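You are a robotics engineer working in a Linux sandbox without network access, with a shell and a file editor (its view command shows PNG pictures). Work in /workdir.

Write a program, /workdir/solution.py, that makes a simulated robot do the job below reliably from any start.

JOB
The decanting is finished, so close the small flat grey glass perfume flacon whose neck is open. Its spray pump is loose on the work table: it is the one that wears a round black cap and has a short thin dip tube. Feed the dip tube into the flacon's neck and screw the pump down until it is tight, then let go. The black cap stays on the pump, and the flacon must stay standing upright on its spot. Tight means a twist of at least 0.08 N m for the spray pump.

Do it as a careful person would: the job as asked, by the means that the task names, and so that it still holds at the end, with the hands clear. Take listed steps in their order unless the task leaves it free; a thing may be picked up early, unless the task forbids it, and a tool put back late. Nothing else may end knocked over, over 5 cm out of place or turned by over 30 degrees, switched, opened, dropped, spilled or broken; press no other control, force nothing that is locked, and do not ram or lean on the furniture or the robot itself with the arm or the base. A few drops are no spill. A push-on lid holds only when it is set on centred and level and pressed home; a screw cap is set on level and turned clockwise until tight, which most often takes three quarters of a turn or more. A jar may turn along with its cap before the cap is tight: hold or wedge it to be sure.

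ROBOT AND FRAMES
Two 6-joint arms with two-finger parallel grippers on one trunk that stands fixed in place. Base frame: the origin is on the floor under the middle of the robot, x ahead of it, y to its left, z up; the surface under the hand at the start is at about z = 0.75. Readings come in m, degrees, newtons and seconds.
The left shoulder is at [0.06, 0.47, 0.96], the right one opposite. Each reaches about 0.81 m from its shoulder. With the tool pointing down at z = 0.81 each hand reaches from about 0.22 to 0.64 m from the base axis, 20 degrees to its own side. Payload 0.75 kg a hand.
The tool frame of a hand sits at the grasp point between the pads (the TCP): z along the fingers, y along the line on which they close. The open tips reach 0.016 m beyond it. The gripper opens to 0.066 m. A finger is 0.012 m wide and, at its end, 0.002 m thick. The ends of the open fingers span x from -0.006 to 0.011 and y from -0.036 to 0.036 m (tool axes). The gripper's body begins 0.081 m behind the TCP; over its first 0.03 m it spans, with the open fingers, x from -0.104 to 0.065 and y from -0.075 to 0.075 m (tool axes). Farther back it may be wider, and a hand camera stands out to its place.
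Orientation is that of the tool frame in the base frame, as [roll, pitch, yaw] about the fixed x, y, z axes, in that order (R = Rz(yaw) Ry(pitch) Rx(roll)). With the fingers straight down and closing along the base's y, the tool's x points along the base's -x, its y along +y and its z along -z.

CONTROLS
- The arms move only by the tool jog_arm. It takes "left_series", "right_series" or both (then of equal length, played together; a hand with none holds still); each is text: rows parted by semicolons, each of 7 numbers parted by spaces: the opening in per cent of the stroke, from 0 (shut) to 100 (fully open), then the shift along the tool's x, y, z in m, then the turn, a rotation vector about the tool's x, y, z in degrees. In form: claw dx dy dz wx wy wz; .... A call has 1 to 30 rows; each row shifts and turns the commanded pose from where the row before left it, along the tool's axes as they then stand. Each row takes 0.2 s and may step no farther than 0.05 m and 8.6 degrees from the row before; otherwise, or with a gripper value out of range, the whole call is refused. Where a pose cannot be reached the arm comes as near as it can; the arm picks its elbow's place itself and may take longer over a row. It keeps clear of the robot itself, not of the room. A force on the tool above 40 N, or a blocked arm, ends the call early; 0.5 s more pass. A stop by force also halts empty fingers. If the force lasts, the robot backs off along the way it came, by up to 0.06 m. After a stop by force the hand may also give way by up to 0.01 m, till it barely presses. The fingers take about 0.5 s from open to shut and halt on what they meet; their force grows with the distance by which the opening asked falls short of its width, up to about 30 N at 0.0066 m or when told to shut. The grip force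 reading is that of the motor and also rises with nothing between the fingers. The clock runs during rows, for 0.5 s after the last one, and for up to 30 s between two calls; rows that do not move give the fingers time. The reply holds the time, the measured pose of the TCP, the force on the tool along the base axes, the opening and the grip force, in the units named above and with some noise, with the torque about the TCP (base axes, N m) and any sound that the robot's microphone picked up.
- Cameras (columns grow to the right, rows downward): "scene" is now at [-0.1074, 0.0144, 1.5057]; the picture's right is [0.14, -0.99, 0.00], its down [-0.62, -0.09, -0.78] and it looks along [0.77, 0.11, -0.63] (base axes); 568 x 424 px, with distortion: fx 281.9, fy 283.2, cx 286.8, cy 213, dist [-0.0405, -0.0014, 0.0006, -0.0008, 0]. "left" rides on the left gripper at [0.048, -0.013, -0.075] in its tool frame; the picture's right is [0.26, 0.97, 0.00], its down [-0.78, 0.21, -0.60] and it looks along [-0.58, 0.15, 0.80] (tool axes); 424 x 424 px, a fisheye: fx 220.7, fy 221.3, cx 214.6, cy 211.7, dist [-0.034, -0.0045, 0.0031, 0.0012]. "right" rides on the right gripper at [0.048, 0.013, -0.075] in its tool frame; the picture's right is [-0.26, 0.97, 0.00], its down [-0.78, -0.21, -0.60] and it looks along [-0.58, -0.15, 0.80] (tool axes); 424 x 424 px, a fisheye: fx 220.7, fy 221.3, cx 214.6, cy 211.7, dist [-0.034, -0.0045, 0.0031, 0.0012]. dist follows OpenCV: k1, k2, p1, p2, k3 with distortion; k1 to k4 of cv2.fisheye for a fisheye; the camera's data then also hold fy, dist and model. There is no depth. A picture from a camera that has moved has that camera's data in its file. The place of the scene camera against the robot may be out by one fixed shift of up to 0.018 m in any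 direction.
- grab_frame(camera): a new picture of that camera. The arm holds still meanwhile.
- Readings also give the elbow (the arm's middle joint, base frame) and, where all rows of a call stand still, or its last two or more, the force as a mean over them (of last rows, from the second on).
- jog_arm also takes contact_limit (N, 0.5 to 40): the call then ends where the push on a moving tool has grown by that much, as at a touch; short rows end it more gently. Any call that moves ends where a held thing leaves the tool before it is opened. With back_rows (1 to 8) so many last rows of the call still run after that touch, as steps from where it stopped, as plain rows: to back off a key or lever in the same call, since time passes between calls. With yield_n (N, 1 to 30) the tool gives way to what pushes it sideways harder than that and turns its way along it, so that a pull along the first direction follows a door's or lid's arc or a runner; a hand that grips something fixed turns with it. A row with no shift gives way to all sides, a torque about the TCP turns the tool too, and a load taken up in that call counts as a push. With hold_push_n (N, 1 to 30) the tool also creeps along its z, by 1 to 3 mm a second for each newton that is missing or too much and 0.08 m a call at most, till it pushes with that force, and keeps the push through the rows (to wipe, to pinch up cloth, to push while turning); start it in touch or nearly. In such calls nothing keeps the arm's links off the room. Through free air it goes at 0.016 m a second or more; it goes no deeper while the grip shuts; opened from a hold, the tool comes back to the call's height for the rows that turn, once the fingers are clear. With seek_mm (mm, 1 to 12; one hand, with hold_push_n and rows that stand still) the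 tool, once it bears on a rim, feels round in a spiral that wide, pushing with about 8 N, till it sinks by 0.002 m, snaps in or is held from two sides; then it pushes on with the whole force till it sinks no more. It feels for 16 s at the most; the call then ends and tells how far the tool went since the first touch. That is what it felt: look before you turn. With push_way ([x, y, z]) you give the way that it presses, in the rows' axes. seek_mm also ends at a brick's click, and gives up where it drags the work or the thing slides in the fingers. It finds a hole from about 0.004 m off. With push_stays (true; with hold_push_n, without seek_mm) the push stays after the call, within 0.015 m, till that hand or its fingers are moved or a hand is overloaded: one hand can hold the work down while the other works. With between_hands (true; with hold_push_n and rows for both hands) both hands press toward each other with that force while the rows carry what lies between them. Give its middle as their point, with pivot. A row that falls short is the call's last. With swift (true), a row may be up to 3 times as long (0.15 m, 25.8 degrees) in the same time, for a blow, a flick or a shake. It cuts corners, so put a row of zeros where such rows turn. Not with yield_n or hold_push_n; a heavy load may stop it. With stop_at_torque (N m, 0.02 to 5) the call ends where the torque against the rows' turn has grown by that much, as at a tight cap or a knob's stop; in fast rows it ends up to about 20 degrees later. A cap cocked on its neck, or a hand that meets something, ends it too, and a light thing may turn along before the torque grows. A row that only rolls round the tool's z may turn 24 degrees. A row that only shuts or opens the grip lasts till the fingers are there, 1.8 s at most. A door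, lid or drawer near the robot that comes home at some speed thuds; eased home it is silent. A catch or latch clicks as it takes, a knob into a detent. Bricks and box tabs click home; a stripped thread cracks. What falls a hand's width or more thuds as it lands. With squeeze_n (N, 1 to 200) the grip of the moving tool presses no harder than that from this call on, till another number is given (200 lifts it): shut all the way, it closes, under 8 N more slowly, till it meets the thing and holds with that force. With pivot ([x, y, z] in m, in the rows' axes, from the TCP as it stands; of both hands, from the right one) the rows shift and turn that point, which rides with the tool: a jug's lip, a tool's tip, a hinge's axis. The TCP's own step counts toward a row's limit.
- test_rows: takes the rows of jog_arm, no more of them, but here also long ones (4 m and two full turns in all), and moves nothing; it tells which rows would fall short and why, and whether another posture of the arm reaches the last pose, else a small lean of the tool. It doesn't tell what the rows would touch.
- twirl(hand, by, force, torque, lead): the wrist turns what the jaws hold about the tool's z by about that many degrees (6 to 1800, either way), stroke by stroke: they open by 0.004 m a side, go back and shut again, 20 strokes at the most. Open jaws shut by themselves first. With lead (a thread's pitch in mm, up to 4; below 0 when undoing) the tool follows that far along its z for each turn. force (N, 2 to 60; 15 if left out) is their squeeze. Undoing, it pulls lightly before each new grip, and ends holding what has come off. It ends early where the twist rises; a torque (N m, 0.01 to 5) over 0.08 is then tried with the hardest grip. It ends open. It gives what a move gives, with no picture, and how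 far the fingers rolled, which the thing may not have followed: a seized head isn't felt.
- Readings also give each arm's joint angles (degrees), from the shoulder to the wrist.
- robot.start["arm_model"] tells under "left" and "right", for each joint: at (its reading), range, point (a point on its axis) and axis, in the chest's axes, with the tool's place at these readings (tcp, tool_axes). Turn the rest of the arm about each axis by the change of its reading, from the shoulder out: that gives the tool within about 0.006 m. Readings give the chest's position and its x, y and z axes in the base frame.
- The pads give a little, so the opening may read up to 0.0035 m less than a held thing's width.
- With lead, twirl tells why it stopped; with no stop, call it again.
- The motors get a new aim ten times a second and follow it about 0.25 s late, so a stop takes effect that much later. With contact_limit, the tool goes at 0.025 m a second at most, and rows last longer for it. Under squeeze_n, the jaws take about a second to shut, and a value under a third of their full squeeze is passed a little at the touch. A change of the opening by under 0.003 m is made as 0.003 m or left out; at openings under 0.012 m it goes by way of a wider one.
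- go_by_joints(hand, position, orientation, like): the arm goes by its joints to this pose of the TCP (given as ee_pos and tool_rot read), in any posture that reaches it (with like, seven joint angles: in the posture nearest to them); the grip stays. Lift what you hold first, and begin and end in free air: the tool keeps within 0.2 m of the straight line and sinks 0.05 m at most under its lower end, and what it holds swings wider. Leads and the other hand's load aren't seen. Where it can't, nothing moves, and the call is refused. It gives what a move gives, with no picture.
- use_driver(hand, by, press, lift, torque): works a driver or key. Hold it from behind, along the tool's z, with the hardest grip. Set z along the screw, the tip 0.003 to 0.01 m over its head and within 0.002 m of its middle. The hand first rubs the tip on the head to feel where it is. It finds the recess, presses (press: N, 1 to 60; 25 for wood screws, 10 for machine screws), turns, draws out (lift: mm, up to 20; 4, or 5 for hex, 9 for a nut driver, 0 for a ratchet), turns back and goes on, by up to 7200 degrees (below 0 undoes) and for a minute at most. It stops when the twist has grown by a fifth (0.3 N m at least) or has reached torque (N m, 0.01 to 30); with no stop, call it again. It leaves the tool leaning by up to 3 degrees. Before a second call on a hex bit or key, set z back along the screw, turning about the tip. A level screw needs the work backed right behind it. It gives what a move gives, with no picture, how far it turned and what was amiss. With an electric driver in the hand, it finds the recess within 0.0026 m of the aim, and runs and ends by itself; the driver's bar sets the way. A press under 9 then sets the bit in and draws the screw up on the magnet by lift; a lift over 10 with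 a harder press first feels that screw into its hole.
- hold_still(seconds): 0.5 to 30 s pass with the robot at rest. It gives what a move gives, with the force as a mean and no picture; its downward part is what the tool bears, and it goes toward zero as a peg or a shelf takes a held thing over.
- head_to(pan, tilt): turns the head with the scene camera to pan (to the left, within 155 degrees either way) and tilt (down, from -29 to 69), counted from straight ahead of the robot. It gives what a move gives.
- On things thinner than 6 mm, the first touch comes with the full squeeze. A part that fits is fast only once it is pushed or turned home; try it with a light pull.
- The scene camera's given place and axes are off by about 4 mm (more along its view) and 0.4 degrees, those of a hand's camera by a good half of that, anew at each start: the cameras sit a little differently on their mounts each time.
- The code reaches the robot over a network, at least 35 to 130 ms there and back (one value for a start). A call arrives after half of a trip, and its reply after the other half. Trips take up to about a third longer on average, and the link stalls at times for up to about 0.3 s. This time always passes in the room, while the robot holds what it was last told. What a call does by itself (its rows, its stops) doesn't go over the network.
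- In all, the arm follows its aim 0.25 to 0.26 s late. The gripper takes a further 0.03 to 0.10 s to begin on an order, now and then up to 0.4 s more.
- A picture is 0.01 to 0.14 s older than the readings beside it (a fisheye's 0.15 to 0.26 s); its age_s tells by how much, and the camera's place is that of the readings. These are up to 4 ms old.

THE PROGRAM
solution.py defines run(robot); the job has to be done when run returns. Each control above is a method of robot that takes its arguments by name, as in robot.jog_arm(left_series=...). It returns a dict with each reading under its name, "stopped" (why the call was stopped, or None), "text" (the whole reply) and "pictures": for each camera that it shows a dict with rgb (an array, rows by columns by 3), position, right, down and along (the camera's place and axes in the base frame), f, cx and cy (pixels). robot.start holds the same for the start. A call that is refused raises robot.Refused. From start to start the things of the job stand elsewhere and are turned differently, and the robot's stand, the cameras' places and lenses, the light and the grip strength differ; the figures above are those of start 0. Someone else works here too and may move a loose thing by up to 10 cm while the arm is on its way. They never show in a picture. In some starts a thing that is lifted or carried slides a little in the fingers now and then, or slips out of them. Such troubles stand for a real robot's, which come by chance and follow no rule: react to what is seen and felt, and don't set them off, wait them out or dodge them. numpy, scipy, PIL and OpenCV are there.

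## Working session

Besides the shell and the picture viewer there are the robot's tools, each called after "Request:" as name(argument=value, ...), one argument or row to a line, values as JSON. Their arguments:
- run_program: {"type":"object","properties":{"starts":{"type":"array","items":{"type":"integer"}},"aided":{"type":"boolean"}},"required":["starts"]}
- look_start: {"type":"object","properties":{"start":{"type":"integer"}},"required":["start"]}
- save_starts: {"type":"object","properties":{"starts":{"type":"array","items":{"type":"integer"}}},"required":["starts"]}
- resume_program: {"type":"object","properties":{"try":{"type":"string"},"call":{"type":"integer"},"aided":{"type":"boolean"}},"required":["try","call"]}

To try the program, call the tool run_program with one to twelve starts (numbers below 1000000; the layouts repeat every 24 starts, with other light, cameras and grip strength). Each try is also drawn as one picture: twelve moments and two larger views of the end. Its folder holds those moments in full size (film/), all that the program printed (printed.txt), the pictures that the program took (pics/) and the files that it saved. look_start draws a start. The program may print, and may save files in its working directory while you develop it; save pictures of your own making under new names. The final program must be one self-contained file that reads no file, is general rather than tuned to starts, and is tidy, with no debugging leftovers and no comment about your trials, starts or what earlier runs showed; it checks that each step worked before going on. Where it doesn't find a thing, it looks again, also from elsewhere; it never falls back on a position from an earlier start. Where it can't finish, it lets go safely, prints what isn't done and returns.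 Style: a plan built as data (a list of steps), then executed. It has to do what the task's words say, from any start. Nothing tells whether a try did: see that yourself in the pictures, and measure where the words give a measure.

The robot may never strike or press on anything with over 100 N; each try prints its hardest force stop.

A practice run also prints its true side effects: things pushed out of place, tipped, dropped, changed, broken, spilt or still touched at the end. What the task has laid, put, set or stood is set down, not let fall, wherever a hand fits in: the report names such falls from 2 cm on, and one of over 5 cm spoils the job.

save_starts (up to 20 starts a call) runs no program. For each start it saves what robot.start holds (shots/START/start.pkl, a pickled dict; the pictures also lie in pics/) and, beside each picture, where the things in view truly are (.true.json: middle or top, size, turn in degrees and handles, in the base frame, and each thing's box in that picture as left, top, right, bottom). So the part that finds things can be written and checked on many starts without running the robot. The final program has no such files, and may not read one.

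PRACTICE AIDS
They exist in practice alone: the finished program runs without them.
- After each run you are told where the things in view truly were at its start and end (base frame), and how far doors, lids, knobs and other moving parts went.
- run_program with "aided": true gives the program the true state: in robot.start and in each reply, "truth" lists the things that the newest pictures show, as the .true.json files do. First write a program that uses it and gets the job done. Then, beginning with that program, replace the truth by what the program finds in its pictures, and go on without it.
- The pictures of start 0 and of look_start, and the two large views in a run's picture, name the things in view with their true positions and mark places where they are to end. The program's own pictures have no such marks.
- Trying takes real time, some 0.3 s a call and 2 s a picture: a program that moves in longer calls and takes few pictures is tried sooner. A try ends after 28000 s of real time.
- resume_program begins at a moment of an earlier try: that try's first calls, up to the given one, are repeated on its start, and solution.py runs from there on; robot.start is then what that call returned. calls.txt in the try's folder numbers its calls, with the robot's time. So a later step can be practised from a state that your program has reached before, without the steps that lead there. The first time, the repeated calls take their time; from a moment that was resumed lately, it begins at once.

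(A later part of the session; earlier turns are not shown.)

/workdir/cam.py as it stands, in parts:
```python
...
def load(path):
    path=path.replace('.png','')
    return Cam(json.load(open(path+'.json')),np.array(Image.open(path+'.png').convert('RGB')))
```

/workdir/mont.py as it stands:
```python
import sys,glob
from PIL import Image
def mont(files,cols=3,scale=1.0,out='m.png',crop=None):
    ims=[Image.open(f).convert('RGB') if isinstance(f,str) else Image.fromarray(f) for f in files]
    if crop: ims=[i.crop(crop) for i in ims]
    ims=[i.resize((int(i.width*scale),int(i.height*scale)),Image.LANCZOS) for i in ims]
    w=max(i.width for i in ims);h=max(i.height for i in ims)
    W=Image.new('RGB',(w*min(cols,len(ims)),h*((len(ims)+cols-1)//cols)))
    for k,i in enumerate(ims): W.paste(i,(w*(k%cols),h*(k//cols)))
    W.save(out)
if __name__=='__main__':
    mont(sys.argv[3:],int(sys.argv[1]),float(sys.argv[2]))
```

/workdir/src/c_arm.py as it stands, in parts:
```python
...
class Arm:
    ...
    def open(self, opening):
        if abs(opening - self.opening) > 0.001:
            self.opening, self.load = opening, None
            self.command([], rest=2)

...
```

```bash
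cd /workdir && cat dev/aid.py t_fits.py t_last.py && ls runs | tail -20
```

```text
# ======== development wrapper
import pickle, traceback, sys
np.set_printoptions(precision=4, suppress=True, linewidth=170)
LOG = []; STATE = {'n': 0, 'truth': {}, 'time': 0}
NAMES = {'small perfume flacon': 'F', 'round flacon cap': 'C', 'spray pump': 'P'}
def _mm(v): return np.round(np.asarray(v) * 1000, 1)
_call = Link.call
def call(self, control, **a):
    r = _call(self, control, **a); STATE['n'] += 1; STATE['time'] = self.readings.get('time')
    T = {}
    for t in r.get('truth') or []:
        if t['name'] in NAMES:
            k = NAMES[t['name']]
            if k == 'P':
                c = [x for x in r['truth'] if x['name'] == 'round flacon cap']
                if not c or length(np.array(c[0]['centre']) - t['centre']) > 0.035: continue
            T[k] = (np.array(t['centre']), t['yaw'], t['tilt'])
    if control == 'grab_frame':
        STATE['truth'] = T
        for p in r['pictures'].values(): p['n'] = STATE['n']; p['cam'] = a['camera']; p['truth'] = T
        print('  [%d t=%.0f] %s' % (STATE['n'], STATE['time'], a['camera']), ' '.join('%s%s y%.0f t%.0f' % (k, _mm(v[0]).astype(int), v[1], v[2]) for k, v in sorted(T.items())))
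    elif r.get('stopped') or r.get('sound'): print('  [%d] stop' % STATE['n'], r.get('stopped'), r.get('sound'))
    return r
Link.call = call
def _kind(score): return 'flacon' if score is flacon_score else 'cap' if score is cap_score else 'pump'
_refine = refine
def refine(score, view, guess, *a, **k):
    s = _refine(score, view, guess, *a, **k); kind = _kind(score); T = view.picture.get('truth', {})
    t = T.get('F' if kind == 'flacon' else 'C'); e = _mm(s.place - t[0] - (0.026 * UP if kind == 'flacon' else 0)) if t else None
    if not STATE.get('seek'): print('      %s %.2f moved %s err %s ax %s' % (kind, s.score, _mm(s.place - guess.place), e, s.axes[:, 2].round(2)), 'yaw %.0f' % wrap(azimuth(s.axes[:, 0]) - t[1], 180) if t and kind == 'flacon' else '')
    if not STATE.get('seek'): LOG.append(dict(op='refine', kind=kind, n=view.picture.get('n'), guess=tuple(guess), args=a, kw=getattr(score, 'keywords', {}), out=tuple(s), step=STATE.get('step')))
    return s
_seek = seek
def seek(score, view, guess, *a):
    STATE['seek'] = True; s = _seek(score, view, guess, *a); STATE['seek'] = False; kind = _kind(score); T = view.picture.get('truth', {})
    t = T.get('F' if kind == 'flacon' else 'C'); e = _mm(s.place - t[0] - (0.026 * UP if kind == 'flacon' else 0)) if t else None
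    print('      seek %s %.2f moved %s err %s ax %s' % (kind, s.score, _mm(s.place - guess.place), e, s.axes[:, 2].round(2)))
    LOG.append(dict(op='seek', kind=kind, n=view.picture.get('n'), guess=tuple(guess), args=a, out=tuple(s), step=STATE.get('step')))
    return s
PICS = {}
def _logged(f, kind):
    def g(view, centre, half):
        r = f(view, centre, half); s = r[0]
        print('      search %s %.2f/%.2f %s az %.0f' % (kind, s.score, r[1].score if len(r) > 1 else 0, _mm(s.place), azimuth(s.axes[:, 0 if kind == 'flacon' else 2])))
        LOG.append(dict(op='search', kind=kind, n=view.picture.get('n'), args=(centre, half), out=tuple(s), step=STATE.get('step')))
        return r
    return g
search_pump, search_flacon = _logged(search_pump, 'pump'), _logged(search_flacon, 'flacon')
_view = View.__init__
def _init(self, picture, hand=None):
    _view(self, picture, hand); picture['hand'] = hand; PICS[picture.get('n', 0)] = picture
View.__init__ = _init
def _trace(cls, name, show):
    f = getattr(cls, name)
    def g(self, *a, **k):
        r = f(self, *a, **k); print('   ', name, show(self, r, *a)); return r
    setattr(cls, name, g)
_trace(Job, 'plan_carry', lambda s, r: (round(r[0], 1), r[1].side, [int(x) for x in r[2]]))
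_trace(Job, 'plan_feed_grip', lambda s, r: (round(r[0], 1), r[1].side))
_trace(Job, 'plan_feed', lambda s, r: (r[0], r[1].round(3), r[2][:, 2].round(2), r[2][:, 0].round(2)))
_trace(Arm, 'shut', lambda s, r, f: (s.side, float(s.read('gripper_width')), s.place, s.read('ft_force')))
_sight_mouth = Job.sight_mouth
def sight_mouth(self, shown):
    n0 = len(LOG); r = _sight_mouth(self, shown)
    T = STATE['truth']; out = '    sight_mouth way %s tube %s' % (_mm(r[0]), r[1].round(3)); true = None
    if len(T) == 3:
        true = T['F'][0] + 0.026 * UP - T['C'][0], unit(T['P'][0] - T['C'][0])
        out += ' TRUE %s %s t%s ERR %s' % (_mm(true[0]), true[1].round(2), T['C'][2], _mm(r[0] - true[0]))
    LOG.append(dict(op='mouth', n=STATE['n'], first=n0, shown=shown, out=r, true=true)); print(out)
    return (true[0], r[1]) if CHEAT and true else r
Job.sight_mouth = sight_mouth
_trace(Job, 'plan_stroke', lambda s, r: (r[0].side, r[1].span, r[1].first[:, 2].round(2), r[1].first[:, 0].round(2)))
_trace(Stroke, 'learn', lambda s, r, *a: 'lean %.1f tilt %s' % (np.degrees(s.leans[-1][1]), turn_vector(s.tilt).round(1)))
_trace(Job, 'turn_once', lambda s, r, *a: 'turned %.0f %s' % (s.turned, r))
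_trace(Arm, 'move', lambda s, r, p, *a: '%s to %s miss %s F %s call %d' % (s.side, _mm(p), _mm(s.place - p), s.read('ft_force').round(0), STATE['n']) if not STATE.get('lower') else '\b')
_lower = Arm.lower
def lower(self, *a, **k):
    STATE['lower'] = True; out = sys.stdout; sys.stdout = open('/dev/null', 'w'); z = self.place[2]
    try: r = _lower(self, *a, **k)
    finally: STATE['lower'] = False; sys.stdout = out
    print('    lower', r, 'by %.1f' % ((z - self.place[2]) * 1e3), _mm(self.place), self.read('ft_force').round(0), 'call', STATE['n']); return r
Arm.lower = lower
def _pushy(name):
    f = getattr(Arm, name)
    def g(self, *a, **k):
        F = self.read('ft_force').round(0); z = _mm(self.place); r = f(self, *a, **k); print('   ', name, z, F, '->', _mm(self.place), self.read('ft_force').round(0), 'strain', self.strain.round(1), 'call', STATE['n'])
        if PEEK and name == 'bear_along': self.link.call('grab_frame', camera=self.side)
        return r
    setattr(Arm, name, g)
_pushy('relax'); _pushy('bear_along')
def _marked(step):
    def action(job):
        STATE['step'] = step.aim; print('== call', STATE['n'], 't', STATE['time']); return step.action(job)
    return step._replace(action=action)
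PLAN[:] = [_marked(s) for s in PLAN]
_run = run
def run(robot):
    out = sys.stdout; sys.stdout = open('debug.txt', 'w')
    try:
        if robot.start['time'] > 1: resume(robot)
        _run(robot)
    except Exception: traceback.print_exc(file=sys.stdout)
    finally:
        pickle.dump((LOG, PICS), open('log.pkl', 'wb')); sys.stdout.close(); sys.stdout = out
        print(''.join(open('debug.txt').readlines()[-1:])[:200])

def resume(robot):
    aims = {}; print(robot.start.keys())
    if 'arm_model' not in robot.start: robot.start['arm_model'] = pickle.load(open('/workdir/shots/0/start.pkl', 'rb'))['arm_model']
    for side in ('left', 'right'):
        place = np.array(robot.start[side + '_ee_pos']) + 0.02 * UP; rot = robot.start[side + '_tool_rot']
        r = robot.go_by_joints(hand=side, position=list(place), orientation=list(rot), like=list(robot.start[side + '_joint angles'])); robot.start.update(r)
        aims[side] = Linkage(robot.start, side).joints(place, Rotation.from_euler('xyz', rot, degrees=True).as_matrix())
    robot.start['pictures'] = {'scene': robot.grab_frame(camera='scene')['pictures']['scene']}
    _init = Job.__init__
    def init(self, robot):
        _init(self, robot); self.state = ON_NECK
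        for arm in self.arms: arm.aim = aims[arm.side]; print(arm.side, 'strain', arm.strain)
        F = [t for t in robot.grab_frame(camera='left')['truth'] + robot.grab_frame(camera='right')['truth'] if t['name'] == 'small perfume flacon'][0]
        self.table.flacon = Sight(np.array(F['centre']) + 0.026 * UP + [0.004, -0.004, 0], about('z', F['yaw']), 1)
        self.pump = Sight(self.mouth + SEATED * UP, np.eye(3), 0)
    Job.__init__ = init
    PLAN[0] = PLAN[0]._replace(when=set())
CHEAT = False; PEEK = True
"overlay logged fits: t_fits.py run:n1,n2 ... [half]"
from tools import *
import sys
exec(source('ab'))
ims=[]; half=0.05; N=250
for a in sys.argv[1:]:
    if ':' not in a: half=float(a); continue
    run,k=a.split(':'); L,P=pickle.load(open(glob.glob(f'runs/{run}/log.pkl')[0],'rb'))
    for n in map(int,k.split(',')):
        v=View(P[n],P[n].get('hand')); E={}
        for e in L:
            if e.get('n')==n and e['op']!='mouth': E[e['kind']]=Sight(*e['out'])
        ref=E.get('flacon') or list(E.values())[0]
        Pc=ref.place-0.005*UP; al=unit(Pc-v.eye); r=unit(np.cross(al,UP)); d=np.cross(al,r); gg=np.linspace(-half,half,N)
        im=cv2.remap(v.picture['rgb'],np.float32(v.project(Pc+gg[None,:,None]*r+gg[:,None,None]*d)),None,cv2.INTER_CUBIC)
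        im=np.uint8(255*(im/255.)**0.6)
        for kind,s in E.items():
            shape=BODY_SHAPE if kind=='flacon' else CAP_SHAPE
            Qs=[(outline(shape,(v.eye-s.place)@s.axes,36)[0],(0,255,0) if kind=='flacon' else (0,200,255))]
            if kind=='flacon': Qs.append((ring(0.00525,0,10),(255,0,0)))
            if kind=='pump': Qs.append((np.outer([0.022,0.035,0.047],UP),(0,0,255)))
            for Q,col in Qs:
                D=s.place+Q@s.axes.T-v.eye; D=D/(D@al)[:,None]*length(Pc-v.eye)
                for x,y in zip(D@r,D@d): cv2.circle(im,(int((x+half)/2/half*(N-1)*16),int((y+half)/2/half*(N-1)*16)),13,col,-1,cv2.LINE_AA,4)
        ims.append(label(im,'%s %d '%(run[-2:],n)+' '.join('%s%.2f'%(k[0],s.score) for k,s in E.items())))
mont(ims,min(6,len(ims)) if len(ims)!=8 else 4,1)
from tools import *
import sys
ims=[]
for a in sys.argv[1:]:
    run,k=a.split(':'); L,P=pickle.load(open(glob.glob(f'runs/{run}/log.pkl')[0],'rb'))
    ns=[int(x) for x in k.split(',')] if not k.startswith('-') else sorted(P)[int(k):]
    for n in ns: ims.append(label(P[n]['rgb'].copy(),'%s %d %s'%(run,n,P[n].get('cam'))))
mont(ims,3 if len(ims)<7 else 4,1.1 if len(ims)<7 else 0.9)
020_start31
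021_start25
021_start26
021_start28
021_start31
022_start24
022_start25
022_start26
022_start28
022_start31
022_start47
023_start26
024_start26
024_start33
025_start26
026_start26
027_start26
028_start24
028_start30
028_start47
```

```bash
cd /workdir && cat tools.py; for s in 24 30 47; do echo "#### $s"; grep -n "== call" -B1 runs/028_start$s/debug.txt | grep -v "^--" | paste - - | cut -c1-100; done; sed -n '/hold the pump over the neck/,/bring the fingers/p' runs/028_start24/debug.txt | cut -c1-190 | head -150
```

```text
import json,pickle,glob,numpy as np,cv2
from PIL import Image
from mont import mont
np.set_printoptions(precision=4,suppress=True,linewidth=170)
def source(parts='abcdefgh'):
    return ''.join(open(f).read() for f in sorted(glob.glob('/workdir/src/*.py')) if f.split('/')[-1][0] in parts)
def pic(path):
    path=path.replace('.png',''); d=json.load(open(path+'.json')); d['rgb']=np.array(Image.open(path+'.png').convert('RGB')); return d
def shot_truth(i):
    seen={}
    for c in ['scene','left','right']:
        for t in json.load(open(f'/workdir/shots/{i}/pics/000_{c}.true.json'))['things']: seen[t['name']]=t
    return seen
def drawn(ns,view,sight,kind,half=0.05,n=240,layer=None,gamma=1.0):
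    "rectified crop round a sighting with the model's outline"
    unit,UP,outline=ns['unit'],ns['UP'],ns['outline']; shape=ns['BODY_SHAPE'] if kind=='flacon' else ns['CAP_SHAPE']
    place,axes=sight[0],sight[1]; P=place+axes@(shape.mean(0)+(0.016*UP if kind=='pump' else 0.008*UP))
    a=unit(P-view.eye); r=unit(np.cross(a,UP)); d=np.cross(a,r); g=np.linspace(-half,half,n)
    G=P+g[None,:,None]*r+g[:,None,None]*d; uv=view.project(G).astype(np.float32)
    if layer: im=np.repeat(np.clip(60+view.greyness(0.8,uv)*190,0,255).astype(np.uint8)[...,None],3,-1)
    else: im=(255*(cv2.remap(view.picture['rgb'],uv[...,0],uv[...,1],cv2.INTER_CUBIC)/255.)**gamma).astype(np.uint8)
    hid=~view.shows(G); im[hid&((np.indices(hid.shape).sum(0)%6)==0)]=(0,90,200)
    extra=ns['ring'](0.00525,0,12) if kind=='flacon' else np.outer([0.014,0.022,0.035,0.047],UP)
    for Q,col in [(outline(shape,(view.eye-place)@axes,40)[0],(0,255,0)),(extra,(255,0,0))]:
        D=place+Q@axes.T-view.eye; D=D/(D@a)[:,None]*np.linalg.norm(P-view.eye)
        for x,y in zip(D@r,D@d): cv2.circle(im,(int((x+half)/2/half*(n-1)*16),int((y+half)/2/half*(n-1)*16)),14,col,-1,cv2.LINE_AA,4)
    return np.ascontiguousarray(im)
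def label(im,t):
    cv2.putText(im,t,(2,12),cv2.FONT_HERSHEY_SIMPLEX,0.42,(0,0,0),3,cv2.LINE_AA); cv2.putText(im,t,(2,12),cv2.FONT_HERSHEY_SIMPLEX,0.42,(255,255,0),1,cv2.LINE_AA); return im
#### 24
1-find the flacon	2:== call 0 t 0
7-find the pump	8:== call 6 t 12.1
14-take the pump to move it	15:== call 8 t 15.4
39-lay the pump within reach	40:== call 29 t 37.1
52-take the pump to feed it	53:== call 51 t 66.9
77-find the flacon	78:== call 76 t 97.7
83-find the pump	84:== call 82 t 109.7
88-take the pump to feed it	89:== call 82 t 109.7
113-hold the pump over the neck	114:== call 102 t 130.0
125-aim the tube at the mouth	126:== call 109 t 143.5
144-feed the tube into the neck	145:== call 115 t 146.4
156-sink the pump onto the neck	157:== call 131 t 161.5
178-leave the pump on the neck	179:== call 181 t 211.7
182-bring the fingers round the cap	183:== call 185 t 216.8
#### 30
1-find the flacon	2:== call 0 t 0
7-find the pump	8:== call 6 t 11.7
14-take the pump to move it	15:== call 8 t 14.8
44-lay the pump within reach	45:== call 32 t 40.5
57-take the pump to feed it	58:== call 50 t 65.5
82-hold the pump over the neck	83:== call 75 t 94.1
94-aim the tube at the mouth	95:== call 84 t 109.5
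122-feed the tube into the neck	123:== call 93 t 114.2
134-sink the pump onto the neck	135:== call 110 t 129.6
150-leave the pump on the neck	151:== call 139 t 157.1
154-bring the fingers round the cap	155:== call 143 t 161.7
185-screw the pump down	186:== call 156 t 183.0
307-let go and check the closed flacon	308:== call 265 t 323.3
#### 47
1-find the flacon	2:== call 0 t 0
7-find the pump	8:== call 6 t 12.7
14-take the pump to move it	15:== call 8 t 15.9
39-lay the pump within reach	40:== call 34 t 45.6
52-take the pump to feed it	53:== call 52 t 67.4
77-hold the pump over the neck	78:== call 75 t 91.6
89-aim the tube at the mouth	90:== call 84 t 107.1
117-feed the tube into the neck	118:== call 95 t 113.4
129-sink the pump onto the neck	130:== call 110 t 127.4
148-leave the pump on the neck	149:== call 159 t 176.7
152-bring the fingers round the cap	153:== call 163 t 181.4
183-screw the pump down	184:== call 177 t 204.2
207-find the flacon	208:== call 195 t 228.2
213-bring the fingers round the cap	214:== call 201 t 240.0
hold the pump over the neck
== call 102 t 130.0
    plan_feed (np.int64(100), array([ 0.375, -0.038,  0.891]), array([ 0.74, -0.2 , -0.64]), array([-0.62,  0.17, -0.77]))
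  [105 t=142] left C[461 -98 867] y-67 t3 F[462 -38 776] y-108 t0 P[460 -97 842] y-67 t3
      seek flacon 1.05 moved [ 6.5  6.5 -3. ] err [ 2.6 -0.2 -3. ] ax [-0.02  0.    1.  ]
  [106 t=142] right C[461 -98 867] y-67 t3 F[462 -38 776] y-108 t0 P[460 -97 842] y-67 t3
      seek flacon 0.98 moved [12.6 13.   8.3] err [8.8 6.3 8.3] ax [ 0.05 -0.07  1.  ]
    move right to [473.2 -44.7 883. ] miss [ 0.4  0.1 -0.5] F [-19. -11.   4.] call 107
  [108 t=144] right C[466 -37 868] y-67 t3 F[462 -38 776] y-108 t0 P[465 -36 843] y-67 t3
      flacon 0.96 moved [  0.  -10.1   2.9] err [ 8.8 -3.8 11.2] ax [ 0.05 -0.06  1.  ] yaw 3
  [109 t=144] left C[466 -37 868] y-67 t3 F[462 -38 776] y-108 t0 P[465 -36 843] y-67 t3
      seek pump 1.02 moved [32.5 -9.1 -1.5] err [31.4 -0.1 -9. ] ax [ 0.06  0.02 -1.  ]
aim the tube at the mouth
== call 109 t 143.5
  [110 t=144] right C[466 -37 868] y-67 t3 F[462 -38 776] y-108 t0 P[465 -36 843] y-67 t3
      flacon 0.97 moved [-0.3 -0.1 -0.1] err [ 8.5 -3.9 11.1] ax [ 0.05 -0.06  1.  ] yaw 3
      pump 1.08 moved [-0.3 -0.1 -1. ] err [4.8 5.3 5.7] ax [-0. -0. -1.] 
      pump 1.08 moved [-0.2 -0.1 -1. ] err [4.8 5.3 5.7] ax [-0. -0. -1.] 
  [111 t=144] left C[466 -37 868] y-67 t3 F[462 -38 776] y-108 t0 P[465 -36 843] y-67 t3
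      flacon 1.00 moved [0.1 0.3 0.1] err [ 2.7  0.1 -2.9] ax [-0.02 -0.    1.  ] yaw -1
      pump 1.01 moved [0.  0.1 0. ] err [31.4 -0.1 -9. ] ax [ 0.06  0.02 -1.  ] 
    sight_mouth way [  2.4  -3.9 -72.8] tube [ 0.041  0.017 -0.999] TRUE [ -4.  -1. -66.] [-0.04  0.04 -1.  ] t3 ERR [ 6.4 -2.9 -6.8]
    move right to [476.3 -48.3 865.4] miss [0.5 0.2 0.2] F [-19. -10.   4.] call 113
  [114 t=146] right C[469 -40 851] y-67 t5 F[462 -38 776] y-108 t0 P[467 -40 826] y-67 t5
      flacon 0.98 moved [ 0.8 -0.1 -0.4] err [ 9.2 -4.1 10.8] ax [ 0.07 -0.06  1.  ] yaw 4
      pump 1.16 moved [-0.1 -0.1 -0.7] err [4.9 4.6 6. ] ax [-0.04 -0.02 -1.  ] 
      pump 1.18 moved [-0.  -0.1 -0.7] err [4.9 4.6 6.1] ax [-0.04 -0.02 -1.  ] 
  [115 t=146] left C[469 -40 851] y-67 t5 F[462 -38 776] y-108 t0 P[467 -40 826] y-67 t5
      flacon 0.99 moved [-0.1  0.4 -0.2] err [ 2.7  0.5 -3. ] ax [-0.02  0.01  1.  ] yaw -1
      pump 0.78 moved [-0.8 -0.9 -2.7] err [ 29.9  -1.7 -12.6] ax [ 0.02 -0.   -1.  ] 
    sight_mouth way [ -0.2   2.1 -53.4] tube [ 0.028 -0.    -1.   ] TRUE [ -7.   2. -49.] [-0.08  0.   -1.  ] t5 ERR [ 6.8  0.1 -4.4]
feed the tube into the neck
== call 115 t 146.4
  [116 t=146] right C[469 -40 851] y-67 t5 F[462 -38 776] y-108 t0 P[467 -40 826] y-67 t5
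      flacon 0.96 moved [-0.  -0.1 -0.1] err [ 9.2 -4.1 10.6] ax [ 0.08 -0.06  1.  ] yaw 4
      pump 1.16 moved [ 0.1 -0.1 -0.6] err [5.  4.7 6.1] ax [-0.04 -0.02 -1.  ] 
      pump 1.16 moved [ 0.1 -0.1 -0.6] err [5.  4.7 6.1] ax [-0.04 -0.02 -1.  ] 
  [117 t=146] left C[469 -40 852] y-67 t4 F[462 -38 776] y-108 t0 P[467 -40 826] y-67 t4
      flacon 1.06 moved [ 0.   0.2 -0. ] err [ 2.7  0.7 -3. ] ax [-0.02  0.01  1.  ] yaw -2
      pump 0.79 moved [ 0.1 -0.2  0.3] err [ 29.9  -1.9 -13.3] ax [ 0.02  0.   -1.  ] 
    sight_mouth way [ -0.2   2.6 -53.7] tube [ 0.028  0.009 -1.   ] TRUE [ -7.   2. -50.] [-0.08  0.   -1.  ] t4 ERR [ 6.8  0.6 -3.7]
    move right to [475.3 -45.9 862.9] miss [0.4 0.1 0.8] F [-19.  -9.   4.] call 122
    lower False by 18.2 [475.5 -45.2 845.5] [-20. -10.   4.] call 131
sink the pump onto the neck
== call 131 t 161.5
  [132 t=162] right C[468 -38 831] y-67 t4 F[462 -38 776] y-108 t0 P[466 -38 806] y-67 t5
      flacon 0.75 moved [ 0.9 -0.  -0.3] err [10.1 -4.2 10.3] ax [ 0.09 -0.06  0.99] yaw 1
      pump 1.02 moved [-0.3 -0.1 -0.4] err [4.4 5.6 6.2] ax [-0.03 -0.02 -1.  ] 
      pump 1.03 moved [-0.1 -0.1 -0.4] err [4.5 5.6 6.2] ax [-0.04 -0.02 -1.  ] 
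  [133 t=162] left C[468 -38 831] y-67 t4 F[462 -38 776] y-108 t0 P[466 -38 806] y-67 t5
      flacon 1.01 moved [-0.1  0.2 -0.1] err [ 2.6  0.9 -3.2] ax [-0.02  0.01  1.  ] yaw -1
      pump 1.09 moved [-1.3  0.3 -3.3] err [ 28.4  -0.7 -15.7] ax [ 0.02  0.01 -1.  ] 
    sight_mouth way [  1.4  -0.3 -31. ] tube [ 0.046  0.016 -0.999] TRUE [ -6.   0. -29.] [-0.08  0.   -1.  ] t4 ERR [ 7.4 -0.3 -2. ]
    move right to [475.9 -45.8 840.5] miss [ 0.1 -0.2 -0.8] F [-5. -3.  6.] call 135
    lower True by 1.6 [475.9 -44.8 838.1] [2. 4. 7.] call 141
    move right to [475.9 -44.8 843.1] miss [-2.  -1.  -5.7] F [13.  7. -9.] call 142
    move right to [475.9 -46.2 840.5] miss [0.1 0.2 0. ] F [15. 10. -8.] call 147
    lower True by 2.3 [476.2 -45.5 838.2] [-11.  -4.   7.] call 152
    move right to [476.2 -45.5 843.2] miss [-0.7 -1.4 -1.6] F [-4. -1. -8.] call 153
    move right to [475.5 -46.6 840.5] miss [ 0.1  0.4 -0.8] F [6. 3. 4.] call 156
    lower True by 1.9 [476.2 -45.4 837.8] [2. 1. 8.] call 161
    move right to [476.2 -45.4 842.8] miss [-1.5 -0.7 -3.9] F [-2. -1. -8.] call 162
    move right to [475.5 -46.6 840.5] miss [-1.6  0.9  0. ] F [19. 11. -8.] call 167
    lower False by 10.8 [474.1 -45.  829.7] [4. 1. 6.] call 175
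    lower True by 0.0 [474.8 -44.6 829.7] [-7. -3.  7.] call 181
leave the pump on the neck
== call 181 t 211.7
    relax [474.8 -44.6 829.7] [-7. -3.  7.] -> [474.7 -44.7 829.7] [-4. -1. -1.] strain [-0.6  0.   0.6 -0.1 -0.6 -2.1] call 182
    move right to [478.3 -61.7 899.7] miss [-0.4  0.5 -1.4] F [-1.  0. -8.] call 185
bring the fingers round the cap
```

```bash
cd /workdir && for s in 24 30 47; do echo "## $s"; sed -n '/bring the fingers/,$p' runs/028_start$s/debug.txt | grep -E "^\s+\[|plan_stroke|setback|^[a-z]" | cut -c1-120 | head -40; done
```

```text
## 24
bring the fingers round the cap
    plan_stroke ('right', 90, array([ 0.  ,  0.28, -0.96]), array([-0.  , -0.96, -0.28]))
  [189 t=226] right C[464 -37 811] y-64 t0 F[464 -37 776] y-109 t0
  [192 t=229] right C[464 -37 811] y-64 t0 F[464 -37 776] y-109 t0
  [195 t=231] right C[464 -37 811] y-64 t0 F[464 -37 776] y-109 t0
  [198 t=235] right C[464 -37 811] y-64 t0 F[464 -37 776] y-109 t0
setback: the cap is not to be seen on the flacon
not done: the pump is loose on the neck
## 30
bring the fingers round the cap
    plan_stroke ('left', 120, array([ 0.27,  0.07, -0.96]), array([-0.93, -0.25, -0.28]))
  [147 t=171] left C[460  39 811] y90 t0 F[460  39 776] y-81 t0
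  [149 t=172] left C[460  39 811] y90 t0 F[460  39 776] y-81 t0
  [152 t=175] left C[460  39 811] y90 t0 F[460  39 776] y-81 t0
  [154 t=178] left C[460  39 811] y90 t0 F[460  39 776] y-81 t0
  [156 t=183] left C[460  39 811] y90 t0 F[460  39 776] y-81 t0
screw the pump down
  [159 t=186] left C[460  39 811] y90 t0 F[460  39 776] y-81 t0
  [164 t=190] left C[460  38 811] y90 t0 F[460  38 776] y-81 t0
  [166 t=193] left C[459  38 810] y-30 t0 F[459  38 776] y-82 t0
  [171 t=201] left C[459  38 810] y-30 t0 F[459  38 776] y-82 t0
  [178 t=207] left C[459  38 810] y-31 t0 F[459  38 776] y-82 t0
  [180 t=211] left C[457  39 809] y-150 t0 F[457  39 776] y-83 t0
  [185 t=219] left C[457  39 809] y-150 t0 F[457  39 776] y-84 t0
  [193 t=226] left C[457  39 809] y-151 t1 F[457  39 776] y-84 t0
  [195 t=229] left C[455  40 809] y91 t0 F[455  40 776] y-86 t0
  [200 t=237] left C[455  40 809] y91 t0 F[455  40 776] y-87 t0
  [205 t=243] left C[454  40 809] y91 t0 F[455  40 776] y-87 t0
  [207 t=247] left C[454  41 808] y-28 t0 F[454  41 776] y-91 t0
  [212 t=255] left C[454  41 809] y-28 t0 F[454  41 776] y-91 t0
  [218 t=260] left C[454  41 808] y-28 t0 F[454  41 776] y-91 t0
  [220 t=265] left C[453  41 808] y-148 t0 F[453  41 776] y-103 t0
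  [225 t=273] left C[454  41 809] y-148 t0 F[454  41 776] y-103 t0
  [230 t=277] left C[454  40 808] y-149 t0 F[454  40 776] y-104 t0
  [232 t=280] left C[454  41 808] y93 t0 F[454  41 776] y-130 t0
  [237 t=288] left C[454  42 809] y93 t0 F[454  42 776] y-130 t0
  [244 t=294] left C[454  40 808] y92 t0 F[454  40 776] y-130 t0
  [246 t=300] left C[453  41 808] y-26 t0 F[453  41 776] y-140 t0
  [251 t=308] left C[456  43 809] y-26 t0 F[456  43 776] y-140 t0
  [260 t=316] left C[456  42 808] y-29 t0 F[456  42 776] y-140 t0
  [262 t=320] left C[456  43 808] y-147 t0 F[456  43 776] y-168 t0
let go and check the closed flacon
  [267 t=325] left C[456  43 809] y-147 t0 F[456  43 776] y-168 t0
done: the pump is tight on the flacon
## 47
bring the fingers round the cap
    plan_stroke ('left', 70, array([ 0.64,  0.  , -0.77]), array([-0.77,  0.  , -0.64]))
  [167 t=189] left C[511  -6 811] y-139 t0 F[511  -6 776] y-104 t0
  [169 t=192] left C[511  -6 811] y-139 t0 F[511  -6 776] y-104 t0
  [172 t=194] left C[511  -6 811] y-139 t0 F[511  -6 776] y-104 t0
  [175 t=199] left C[511  -6 811] y-139 t0 F[511  -6 776] y-104 t0
  [177 t=204] left C[511  -6 811] y-139 t0 F[511  -6 776] y-104 t0
screw the pump down
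  [180 t=207] left C[516  -4 813] y-139 t5 F[513  -5 778] y-104 t5
  [187 t=214] left C[511  -4 811] y-138 t0 F[511  -4 776] y-103 t0
  [189 t=218] left C[501   4 811] y151 t5 F[498   6 777] y-122 t5
  [194 t=226] left C[497   7 811] y151 t0 F[497   7 776] y-122 t0
setback: the cap is not to be seen on the flacon
find the flacon
  [198 t=233] scene F[497   7 776] y-122 t0
  [201 t=240] left C[497   7 811] y151 t0 F[497   7 776] y-122 t0
bring the fingers round the cap
    plan_stroke ('right', 70, array([ 0.46,  0.26, -0.85]), array([-0.73, -0.42, -0.53]))
  [204 t=250] right C[497   7 811] y151 t0 F[497   7 776] y-122 t0
  [209 t=255] right C[497   7 811] y151 t0 F[497   7 776] y-122 t0
  [215] stop stopped in row 3 (right hand): the force on the tool passed its limit at 40 N (the readings are from after 
setback: the right arm was stopped: stopped in row 3 (right hand): the force on the tool passed its limit at 40 N (the r
not done: the pump is loose on the neck
```

```bash
cd /workdir && python t_last.py 028_start24:189,195,198 028_start30:147,152,154 028_start47:167,172,175 028_start47:204,209,177
```

```text
(no output)
```

View /workdir/m.png

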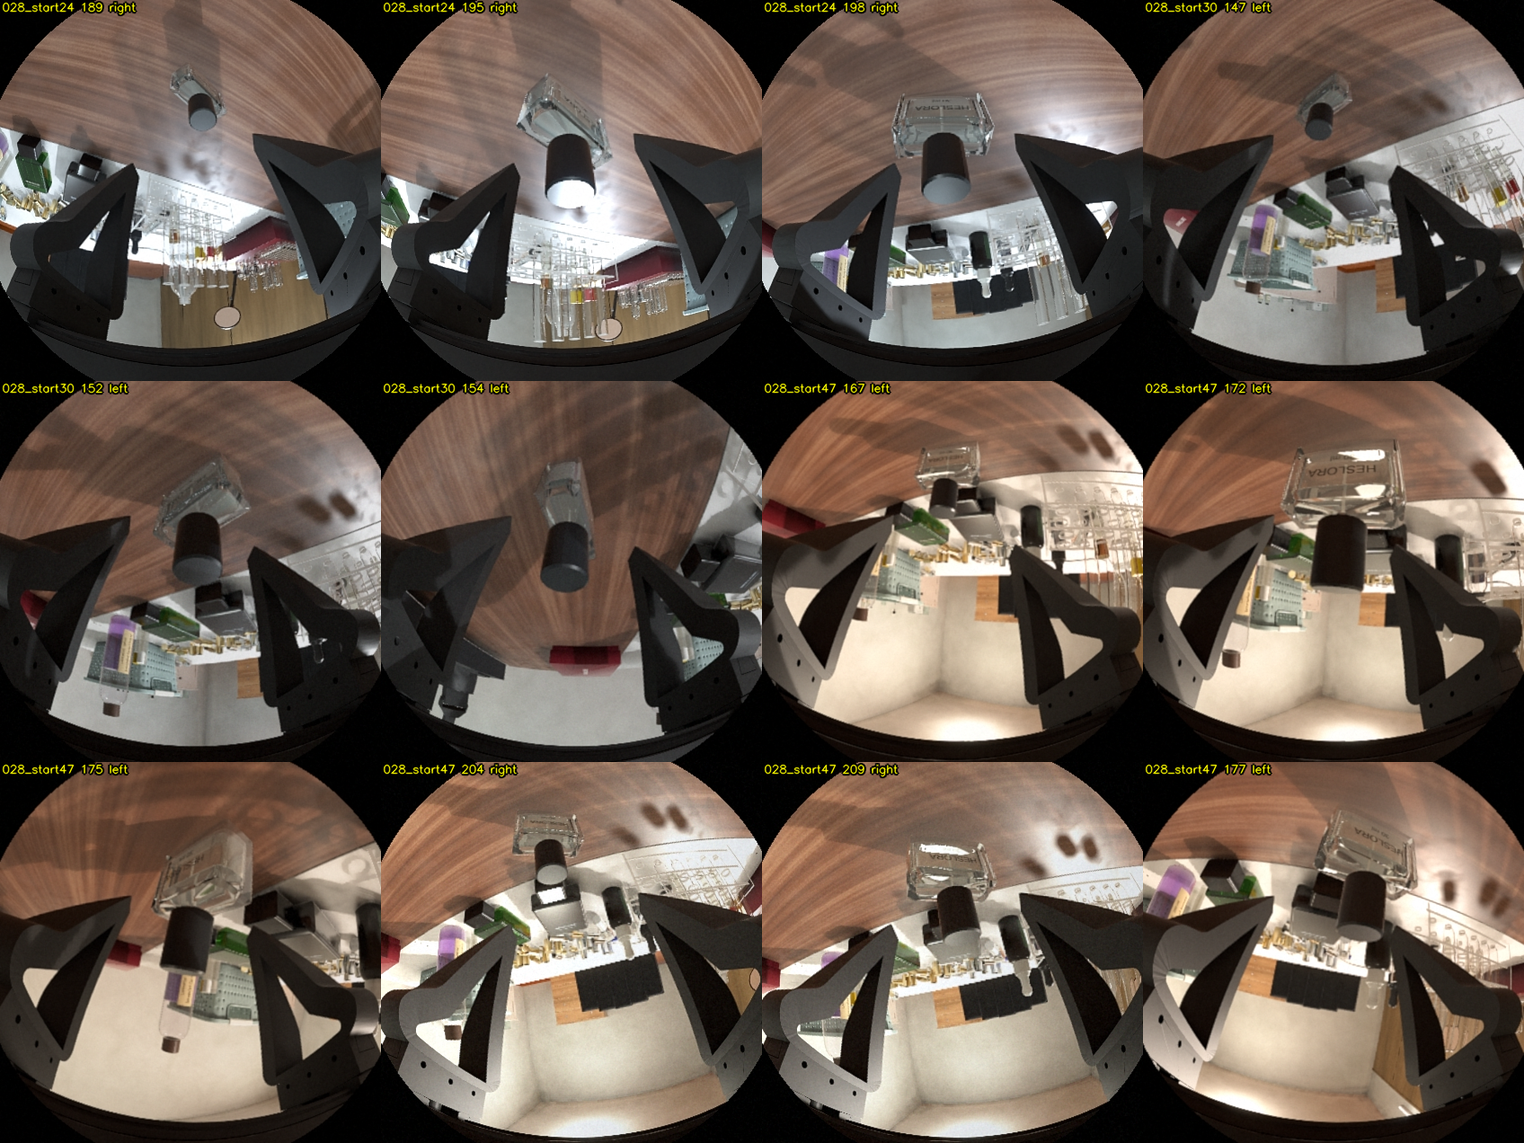

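```bash
cd /workdir && ls runs/028_start30 runs/027_start26; cat runs/028_start30/printed.txt | tail -5; cat runs/028_start30/*.txt | grep -iE "went|turned|side effect" | head; python - <<'E'
import pickle
s=pickle.load(open('shots/0/start.pkl','rb'))
print(s['arm_model']['left']['range'], s['arm_model']['right']['range'])
E
sed -n '/screw the pump down/,$p' runs/028_start30/debug.txt | cut -c1-200 | head -64; tail -3 runs/028_start30/calls.txt | cut -c1-300
```

```text
runs/027_start26:
calls.txt
debug.txt
film
film.png
log.pkl
pics
printed.txt
solution.py

runs/028_start30:
calls.txt
debug.txt
film
film.png
log.pkl
pics
printed.txt
solution.py
done: the pump is tight on the flacon

    turn_once turned 120 None
    turn_once turned 239 None
    turn_once turned 358 None
    turn_once turned 478 None
    turn_once turned 597 None
    turn_once turned 717 None
    turn_once turned 836 None
    turn_once turned 955 None
[[-175.0, 175.0], [-104.0, 70.0], [0.0, 0.0], [2.0, 178.0], [-175.0, 175.0], [-105.0, 126.0], [-175.0, 175.0]] [[-175.0, 175.0], [-104.0, 70.0], [0.0, 0.0], [2.0, 178.0], [-175.0, 175.0], [-105.0, 126.0], [-175.0, 175.0]]
screw the pump down
== call 156 t 183.0
    move left to [463.6  47.  816.8] miss [-0.5 -1.1 -0.7] F [ 21. -26.  -3.] call 158
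  [159 t=186] left C[460  39 811] y90 t0 F[460  39 776] y-81 t0
      seek cap 0.73 moved [ 0.  -0.4  1. ] err [ 4.7  7.7 -5.2] ax [-0.02 -0.01  1.  ]
      cap 0.73 moved [-0.1 -0.   0.1] err [ 4.6  7.7 -5.1] ax [-0.02 -0.01  1.  ] 
      flacon 0.66 moved [-3.9 -1.2  2.6] err [ 0.9  6.6 -2.6] ax [-0.04 -0.03  1.  ] yaw 6
    move left to [463.6  46.5 817.9] miss [-0.3  0.3 -0.1] F [ 1. -3. -7.] call 160
    relax [463.3  46.8 817.8] [ 1. -3. -7.] -> [463.6  46.7 818.2] [-7. 11. -4.] strain [-0.3  0.  -0.4 -0.2  0.5 -0.2] call 161
    shut ('left', 0.02, array([0.464 , 0.0467, 0.8186]), array([-8.2, 10.1,  0.8]))
    bear_along [464.   46.7 818.6] [-8. 10.  1.] -> [463.8  46.9 818.2] [ 15. -18.  20.] strain [ 0.3  2.5  3.1  3.5  2.2 -1. ] call 163
  [164 t=190] left C[460  38 811] y90 t0 F[460  38 776] y-81 t0
    bear_along [463.8  46.9 818.2] [ 15. -18.  20.] -> [462.7  42.8 822.4] [-16.  13.  14.] strain [-2.   2.6 -0.3 -1.4  3.8 -3.4] call 165
  [166 t=193] left C[459  38 810] y-30 t0 F[459  38 776] y-82 t0
    relax [462.7  42.8 822.4] [-16.  13.  14.] -> [462.4  42.4 822.4] [ 15. -13.   0.] strain [-1.2 -0.1  0.5  0.4 -0.8 -0.6] call 167
    move left to [463.   42.6 828.3] miss [0.7 0.8 0. ] F [ 8. -7. -6.] call 169
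    turn_once turned 120 None
    move left to [463.6  46.5 817.9] miss [ 0.1 -0.8  0.6] F [-17.  22.   1.] call 170
  [171 t=201] left C[459  38 810] y-30 t0 F[459  38 776] y-82 t0
      seek cap 0.66 moved [-1.4 -0.7 -0.3] err [ 4.2  8.  -4.5] ax [-0.03 -0.01  1.  ]
      cap 0.66 moved [ 0.1  0.  -0.1] err [ 4.3  8.  -4.6] ax [-0.03 -0.01  1.  ] 
      flacon 0.74 moved [-3.2 -0.8  2.3] err [ 1.3  7.4 -3.3] ax [-0.04 -0.02  1.  ] yaw 6
    move left to [462.2  45.8 817.4] miss [0.3 0.9 0.1] F [-3.  5. -8.] call 174
    relax [462.5  46.7 817.5] [-3.  5. -8.] -> [462.9  46.7 817.9] [ 3. -4. -1.] strain [-0.6  0.   0.5 -0.1 -0.2  0.6] call 175
    shut ('left', 0.02, array([0.4629, 0.0471, 0.8171]), array([ 2. , -2.6,  0.3]))
    bear_along [462.9  47.1 817.1] [ 2. -3.  0.] -> [462.8  47.6 816.3] [ 16. -20.  20.] strain [-0.   2.6  2.4  5.1  3.4 -2. ] call 177
  [178 t=207] left C[459  38 810] y-31 t0 F[459  38 776] y-82 t0
    bear_along [462.8  47.6 816.3] [ 16. -20.  20.] -> [460.7  43.3 820.3] [-17.  13.  14.] strain [-2.8  2.8 -0.7 -0.7  4.7 -3. ] call 179
  [180 t=211] left C[457  39 809] y-150 t0 F[457  39 776] y-83 t0
    relax [460.7  43.3 820.3] [-17.  13.  14.] -> [460.   42.9 820.1] [-1.  1. -3.] strain [-1.6  0.  -0.6  0.8  0.6 -1.6] call 181
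    move left to [459.6  43.  826.6] miss [-0.3  1.  -1.5] F [-2.  2. -8.] call 183
    turn_once turned 239 None
    move left to [462.2  45.8 817.4] miss [-1.1 -0.3  0.5] F [-18.  24.   1.] call 184
  [185 t=219] left C[457  39 809] y-150 t0 F[457  39 776] y-84 t0
      seek cap 0.65 moved [-1.6  1.  -1.8] err [ 4.7  8.  -5.4] ax [-0.04 -0.02  1.  ]
      cap 0.64 moved [-0. -0.  0.] err [ 4.7  7.9 -5.3] ax [-0.04 -0.02  1.  ] 
      flacon 0.73 moved [-3.9 -1.1  3.2] err [ 1.1  7.  -4.2] ax [-0.04 -0.03  1.  ] yaw 8
    move left to [460.6  46.7 815.6] miss [0.3 0.2 0.3] F [ 18. -25.  -3.] call 189
    relax [460.9  46.9 815.9] [ 18. -25.  -3.] -> [460.1  47.8 813.8] [ 15. -18.  -1.] strain [-0.6 -0.  -0.5  0.6  1.2 -0.6] call 190
    shut ('left', 0.02, array([0.46  , 0.0479, 0.8138]), array([ 11. , -13.1,   0.4]))
    bear_along [460.   47.9 813.8] [ 11. -13.   0.] -> [460.3  48.8 813.5] [ 17. -21.  18.] strain [ 0.6  2.7  1.9  4.4  4.4 -1. ] call 192
  [193 t=226] left C[457  39 809] y-151 t1 F[457  39 776] y-84 t0
    bear_along [460.3  48.8 813.5] [ 17. -21.  18.] -> [458.6  45.1 817.8] [-18.  14.  16.] strain [-2.4  2.6  0.1 -1.1  2.2 -4.6] call 194
  [195 t=229] left C[455  40 809] y91 t0 F[455  40 776] y-86 t0
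    relax [458.6  45.1 817.8] [-18.  14.  16.] -> [458.3  45.  817.9] [ 12. -11.  -0.] strain [-0.6 -0.   0.1 -1.1  0.2  0.9] call 196
    move left to [458.   47.6 820. ] miss [-0.5  1.3 -1.3] F [-4.  3. -8.] call 198
    turn_once turned 358 None
    move left to [460.6  46.7 815.6] miss [-0.7 -0.5  0.7] F [-18.  23.   1.] call 199
  [200 t=237] left C[455  40 809] y91 t0 F[455  40 776] y-87 t0
      seek cap 0.63 moved [-2.8  1.5 -0.1] err [ 3.8  8.4 -5.4] ax [-0.04 -0.02  1.  ]
      cap 0.63 moved [ 0.   0.  -0.1] err [ 3.9  8.4 -5.5] ax [-0.04 -0.02  1.  ] 
      flacon 0.76 moved [-2.8 -1.5  4.5] err [ 1.4  7.1 -3. ] ax [-0.02 -0.05  1.  ] yaw 6
    move left to [457.8  48.2 815.4] miss [0.4 0.3 0.8] F [ 17. -21.  -5.] call 201
    relax [458.2  48.5 816.2] [ 17. -21.  -5.] -> [457.5  49.  815.3] [-1.  1. -2.] strain [-0.6 -0.   0.3  0.1 -0.6 -0.1] call 202
    shut ('left', 0.02, array([0.4576, 0.0488, 0.8157]), array([-4.4,  5.9,  0.4]))
    bear_along [457.6  48.8 815.7] [-4.  6.  0.] -> [457.8  49.2 815.3] [-6.  8. 17.] strain [ 0.1  2.3  4.6  4.5 -1.2 -0.5] call 204
  [205 t=243] left C[454  40 809] y91 t0 F[455  40 776] y-87 t0
    bear_along [457.8  49.2 815.3] [-6.  8. 17.] -> [457.9  45.1 819.8] [-14.  12.  15.] strain [-1.5  2.5  0.9  0.6  2.9 -4.6] call 206
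  [207 t=247] left C[454  41 808] y-28 t0 F[454  41 776] y-91 t0
    relax [457.9  45.1 819.8] [-14.  12.  15.] -> [457.5  44.9 819.8] [ 4. -3. -1.] strain [-1.  -0.   0.8  1.   0.1 -0.1] call 208
    move left to [456.3  46.3 822.9] miss [ 0.2  0.6 -1.6] F [ 6. -6. -8.] call 210
    turn_once turned 478 None
    move left to [457.8  48.2 815.4] miss [-1.1 -0.5  0.5] F [-18.  22.   0.] call 211
  [212 t=255] left C[454  41 809] y-28 t0 F[454  41 776] y-91 t0
266 324.8 s jog_arm
267 324.9 s grab_frame
268 328.6 s jog_arm
```

```bash
cd /workdir && grep -l "stop_at_torque\|twirl" runs/*/solution.py | tr '\n' ' '; for r in $(grep -l "stop_at_torque\|twirl" runs/00*/solution.py runs/01[0-5]*/solution.py | xargs -n1 dirname); do echo "## $r"; grep -c . $r/printed.txt; done; cat dev/exp3.py dev/exp4.py
```

```text
runs/013_start22/solution.py runs/014_start22/solution.py runs/017_start22/solution.py runs/026_start26/solution.py runs/027_start26/solution.py runs/028_start24/solution.py runs/028_start30/solution.py runs/028_start47/solution.py ## runs/013_start22
37
## runs/014_start22
51
def run(robot):
    st={'r':robot.start,'truth':robot.start.get('truth')}; L=Arm(robot,'left',st); A=Arm(robot,'right',st); H=L; H.claw=0
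    def yaws():
        A.look(); a=truth(st,'small perfume flacon'); b=truth(st,'round flacon cap'); print('     flacon',a['centre'],a['yaw'],a['tilt'],'cap',b['centre'],b['yaw'])
    def push(F):
        p0=H.p; J=H.K.fk(H.q,True)[0]; tau=-J[2]; base=H.q+H.mid+PLAY*np.sign(tau); k=np.array([5,5.4,7,1,1,1.])
        base=np.where(np.abs(tau)>0.05,base,H.qc); t=base+tau*F/k; t[5]=H.qc[5]
        H.command([t],still=1); print('push',F,H.get('ft_force'),((H.p-p0)*1000).round(1))
    def state():
        return '%.2f/%.2f'%((H.qc-H.q)[5],H.get('ft_torque')@H.R[:,2])
    def turn(d,rate,T):
        rows=['%.1f 0 0 0 0 0 %.3f'%(H.claw,rate)]*int(d/rate); q0=H.q
        r=st['r']=robot.jog_arm(left_series=';'.join(rows),stop_at_torque=T); q=H.q
        if r['stopped']: H.qc=q; H.side[:]=0
        else: H.qc[5]-=rate*int(d/rate)
        print('  turn rate',rate,'T',T,'went',(q0-q)[5].round(1),state(),'Fz',H.get('ft_force')[2],(r['stopped'] or '')[:18],r.get('sound',''))
    def relax(): H.command([np.r_[(H.q+H.mid)[:5],H.qc[5]]])
    def back():
        q=H.qc.copy(); q[5]=150; H.command([q],still=1)
    H.grip(0.034,still=2); q0=H.qc.copy()
    for rate in (24,):
        for T in (0.02,0.04,0.07): back(); turn(144,rate,T)
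    for rate,d,T in ((24,144,0.12),(24,144,0.08),(24,144,0.05),(5,120,0.05),(5,120,0.025)):
        back(); H.grip(0,squeeze_n=200); push(24); turn(d,rate,T); yaws(); H.command([np.r_[q0[:5],H.qc[5]]]); H.grip(0.034,still=2)
def run(robot):
    st={'r':robot.start,'truth':robot.start['truth']}; L=Arm(robot,'left',st); A=Arm(robot,'right',st); log=[]
    def shot(H):
        r=robot.grab_frame(camera=H.h); d=dict(r['pictures'][H.h]); log.append((H.h,H.q,H.qc.copy(),H.p,H.R,d,r['truth']))
    for H,O,sg in ((A,L,-1),(L,A,1)):
        O.swing([0.22,-sg*0.36,1.08],lean(sg*35,10))
        shot(H)
        for p,az,t in (([0.40,0,0.90],-50,5),([0.40,0,0.90],-50,30),([0.40,0,0.90],-50,55),([0.40,0,0.90],-10,55),([0.40,0,0.90],-10,30),([0.40,0,0.90],-90,30),([0.40,0,0.90],-90,55),
                       ([0.30,0.1,0.90],-50,55),([0.30,0.1,0.90],-50,10),([0.30,0.1,0.90],10,2),([0.30,0.1,0.90],-110,2),([0.45,-0.05,0.90],-50,25),([0.45,-0.05,0.88],-50,25),([0.45,-0.05,0.90],-50,25),([0.40,0,0.90],-50,5)):
            H.swing(np.array(p)*[1,sg,1],lean(az*sg,t)); shot(H)
        H.to(H.p+[-0.05,sg*0.1,0.12])
    pickle.dump(log,open('log.pkl','wb'))
```

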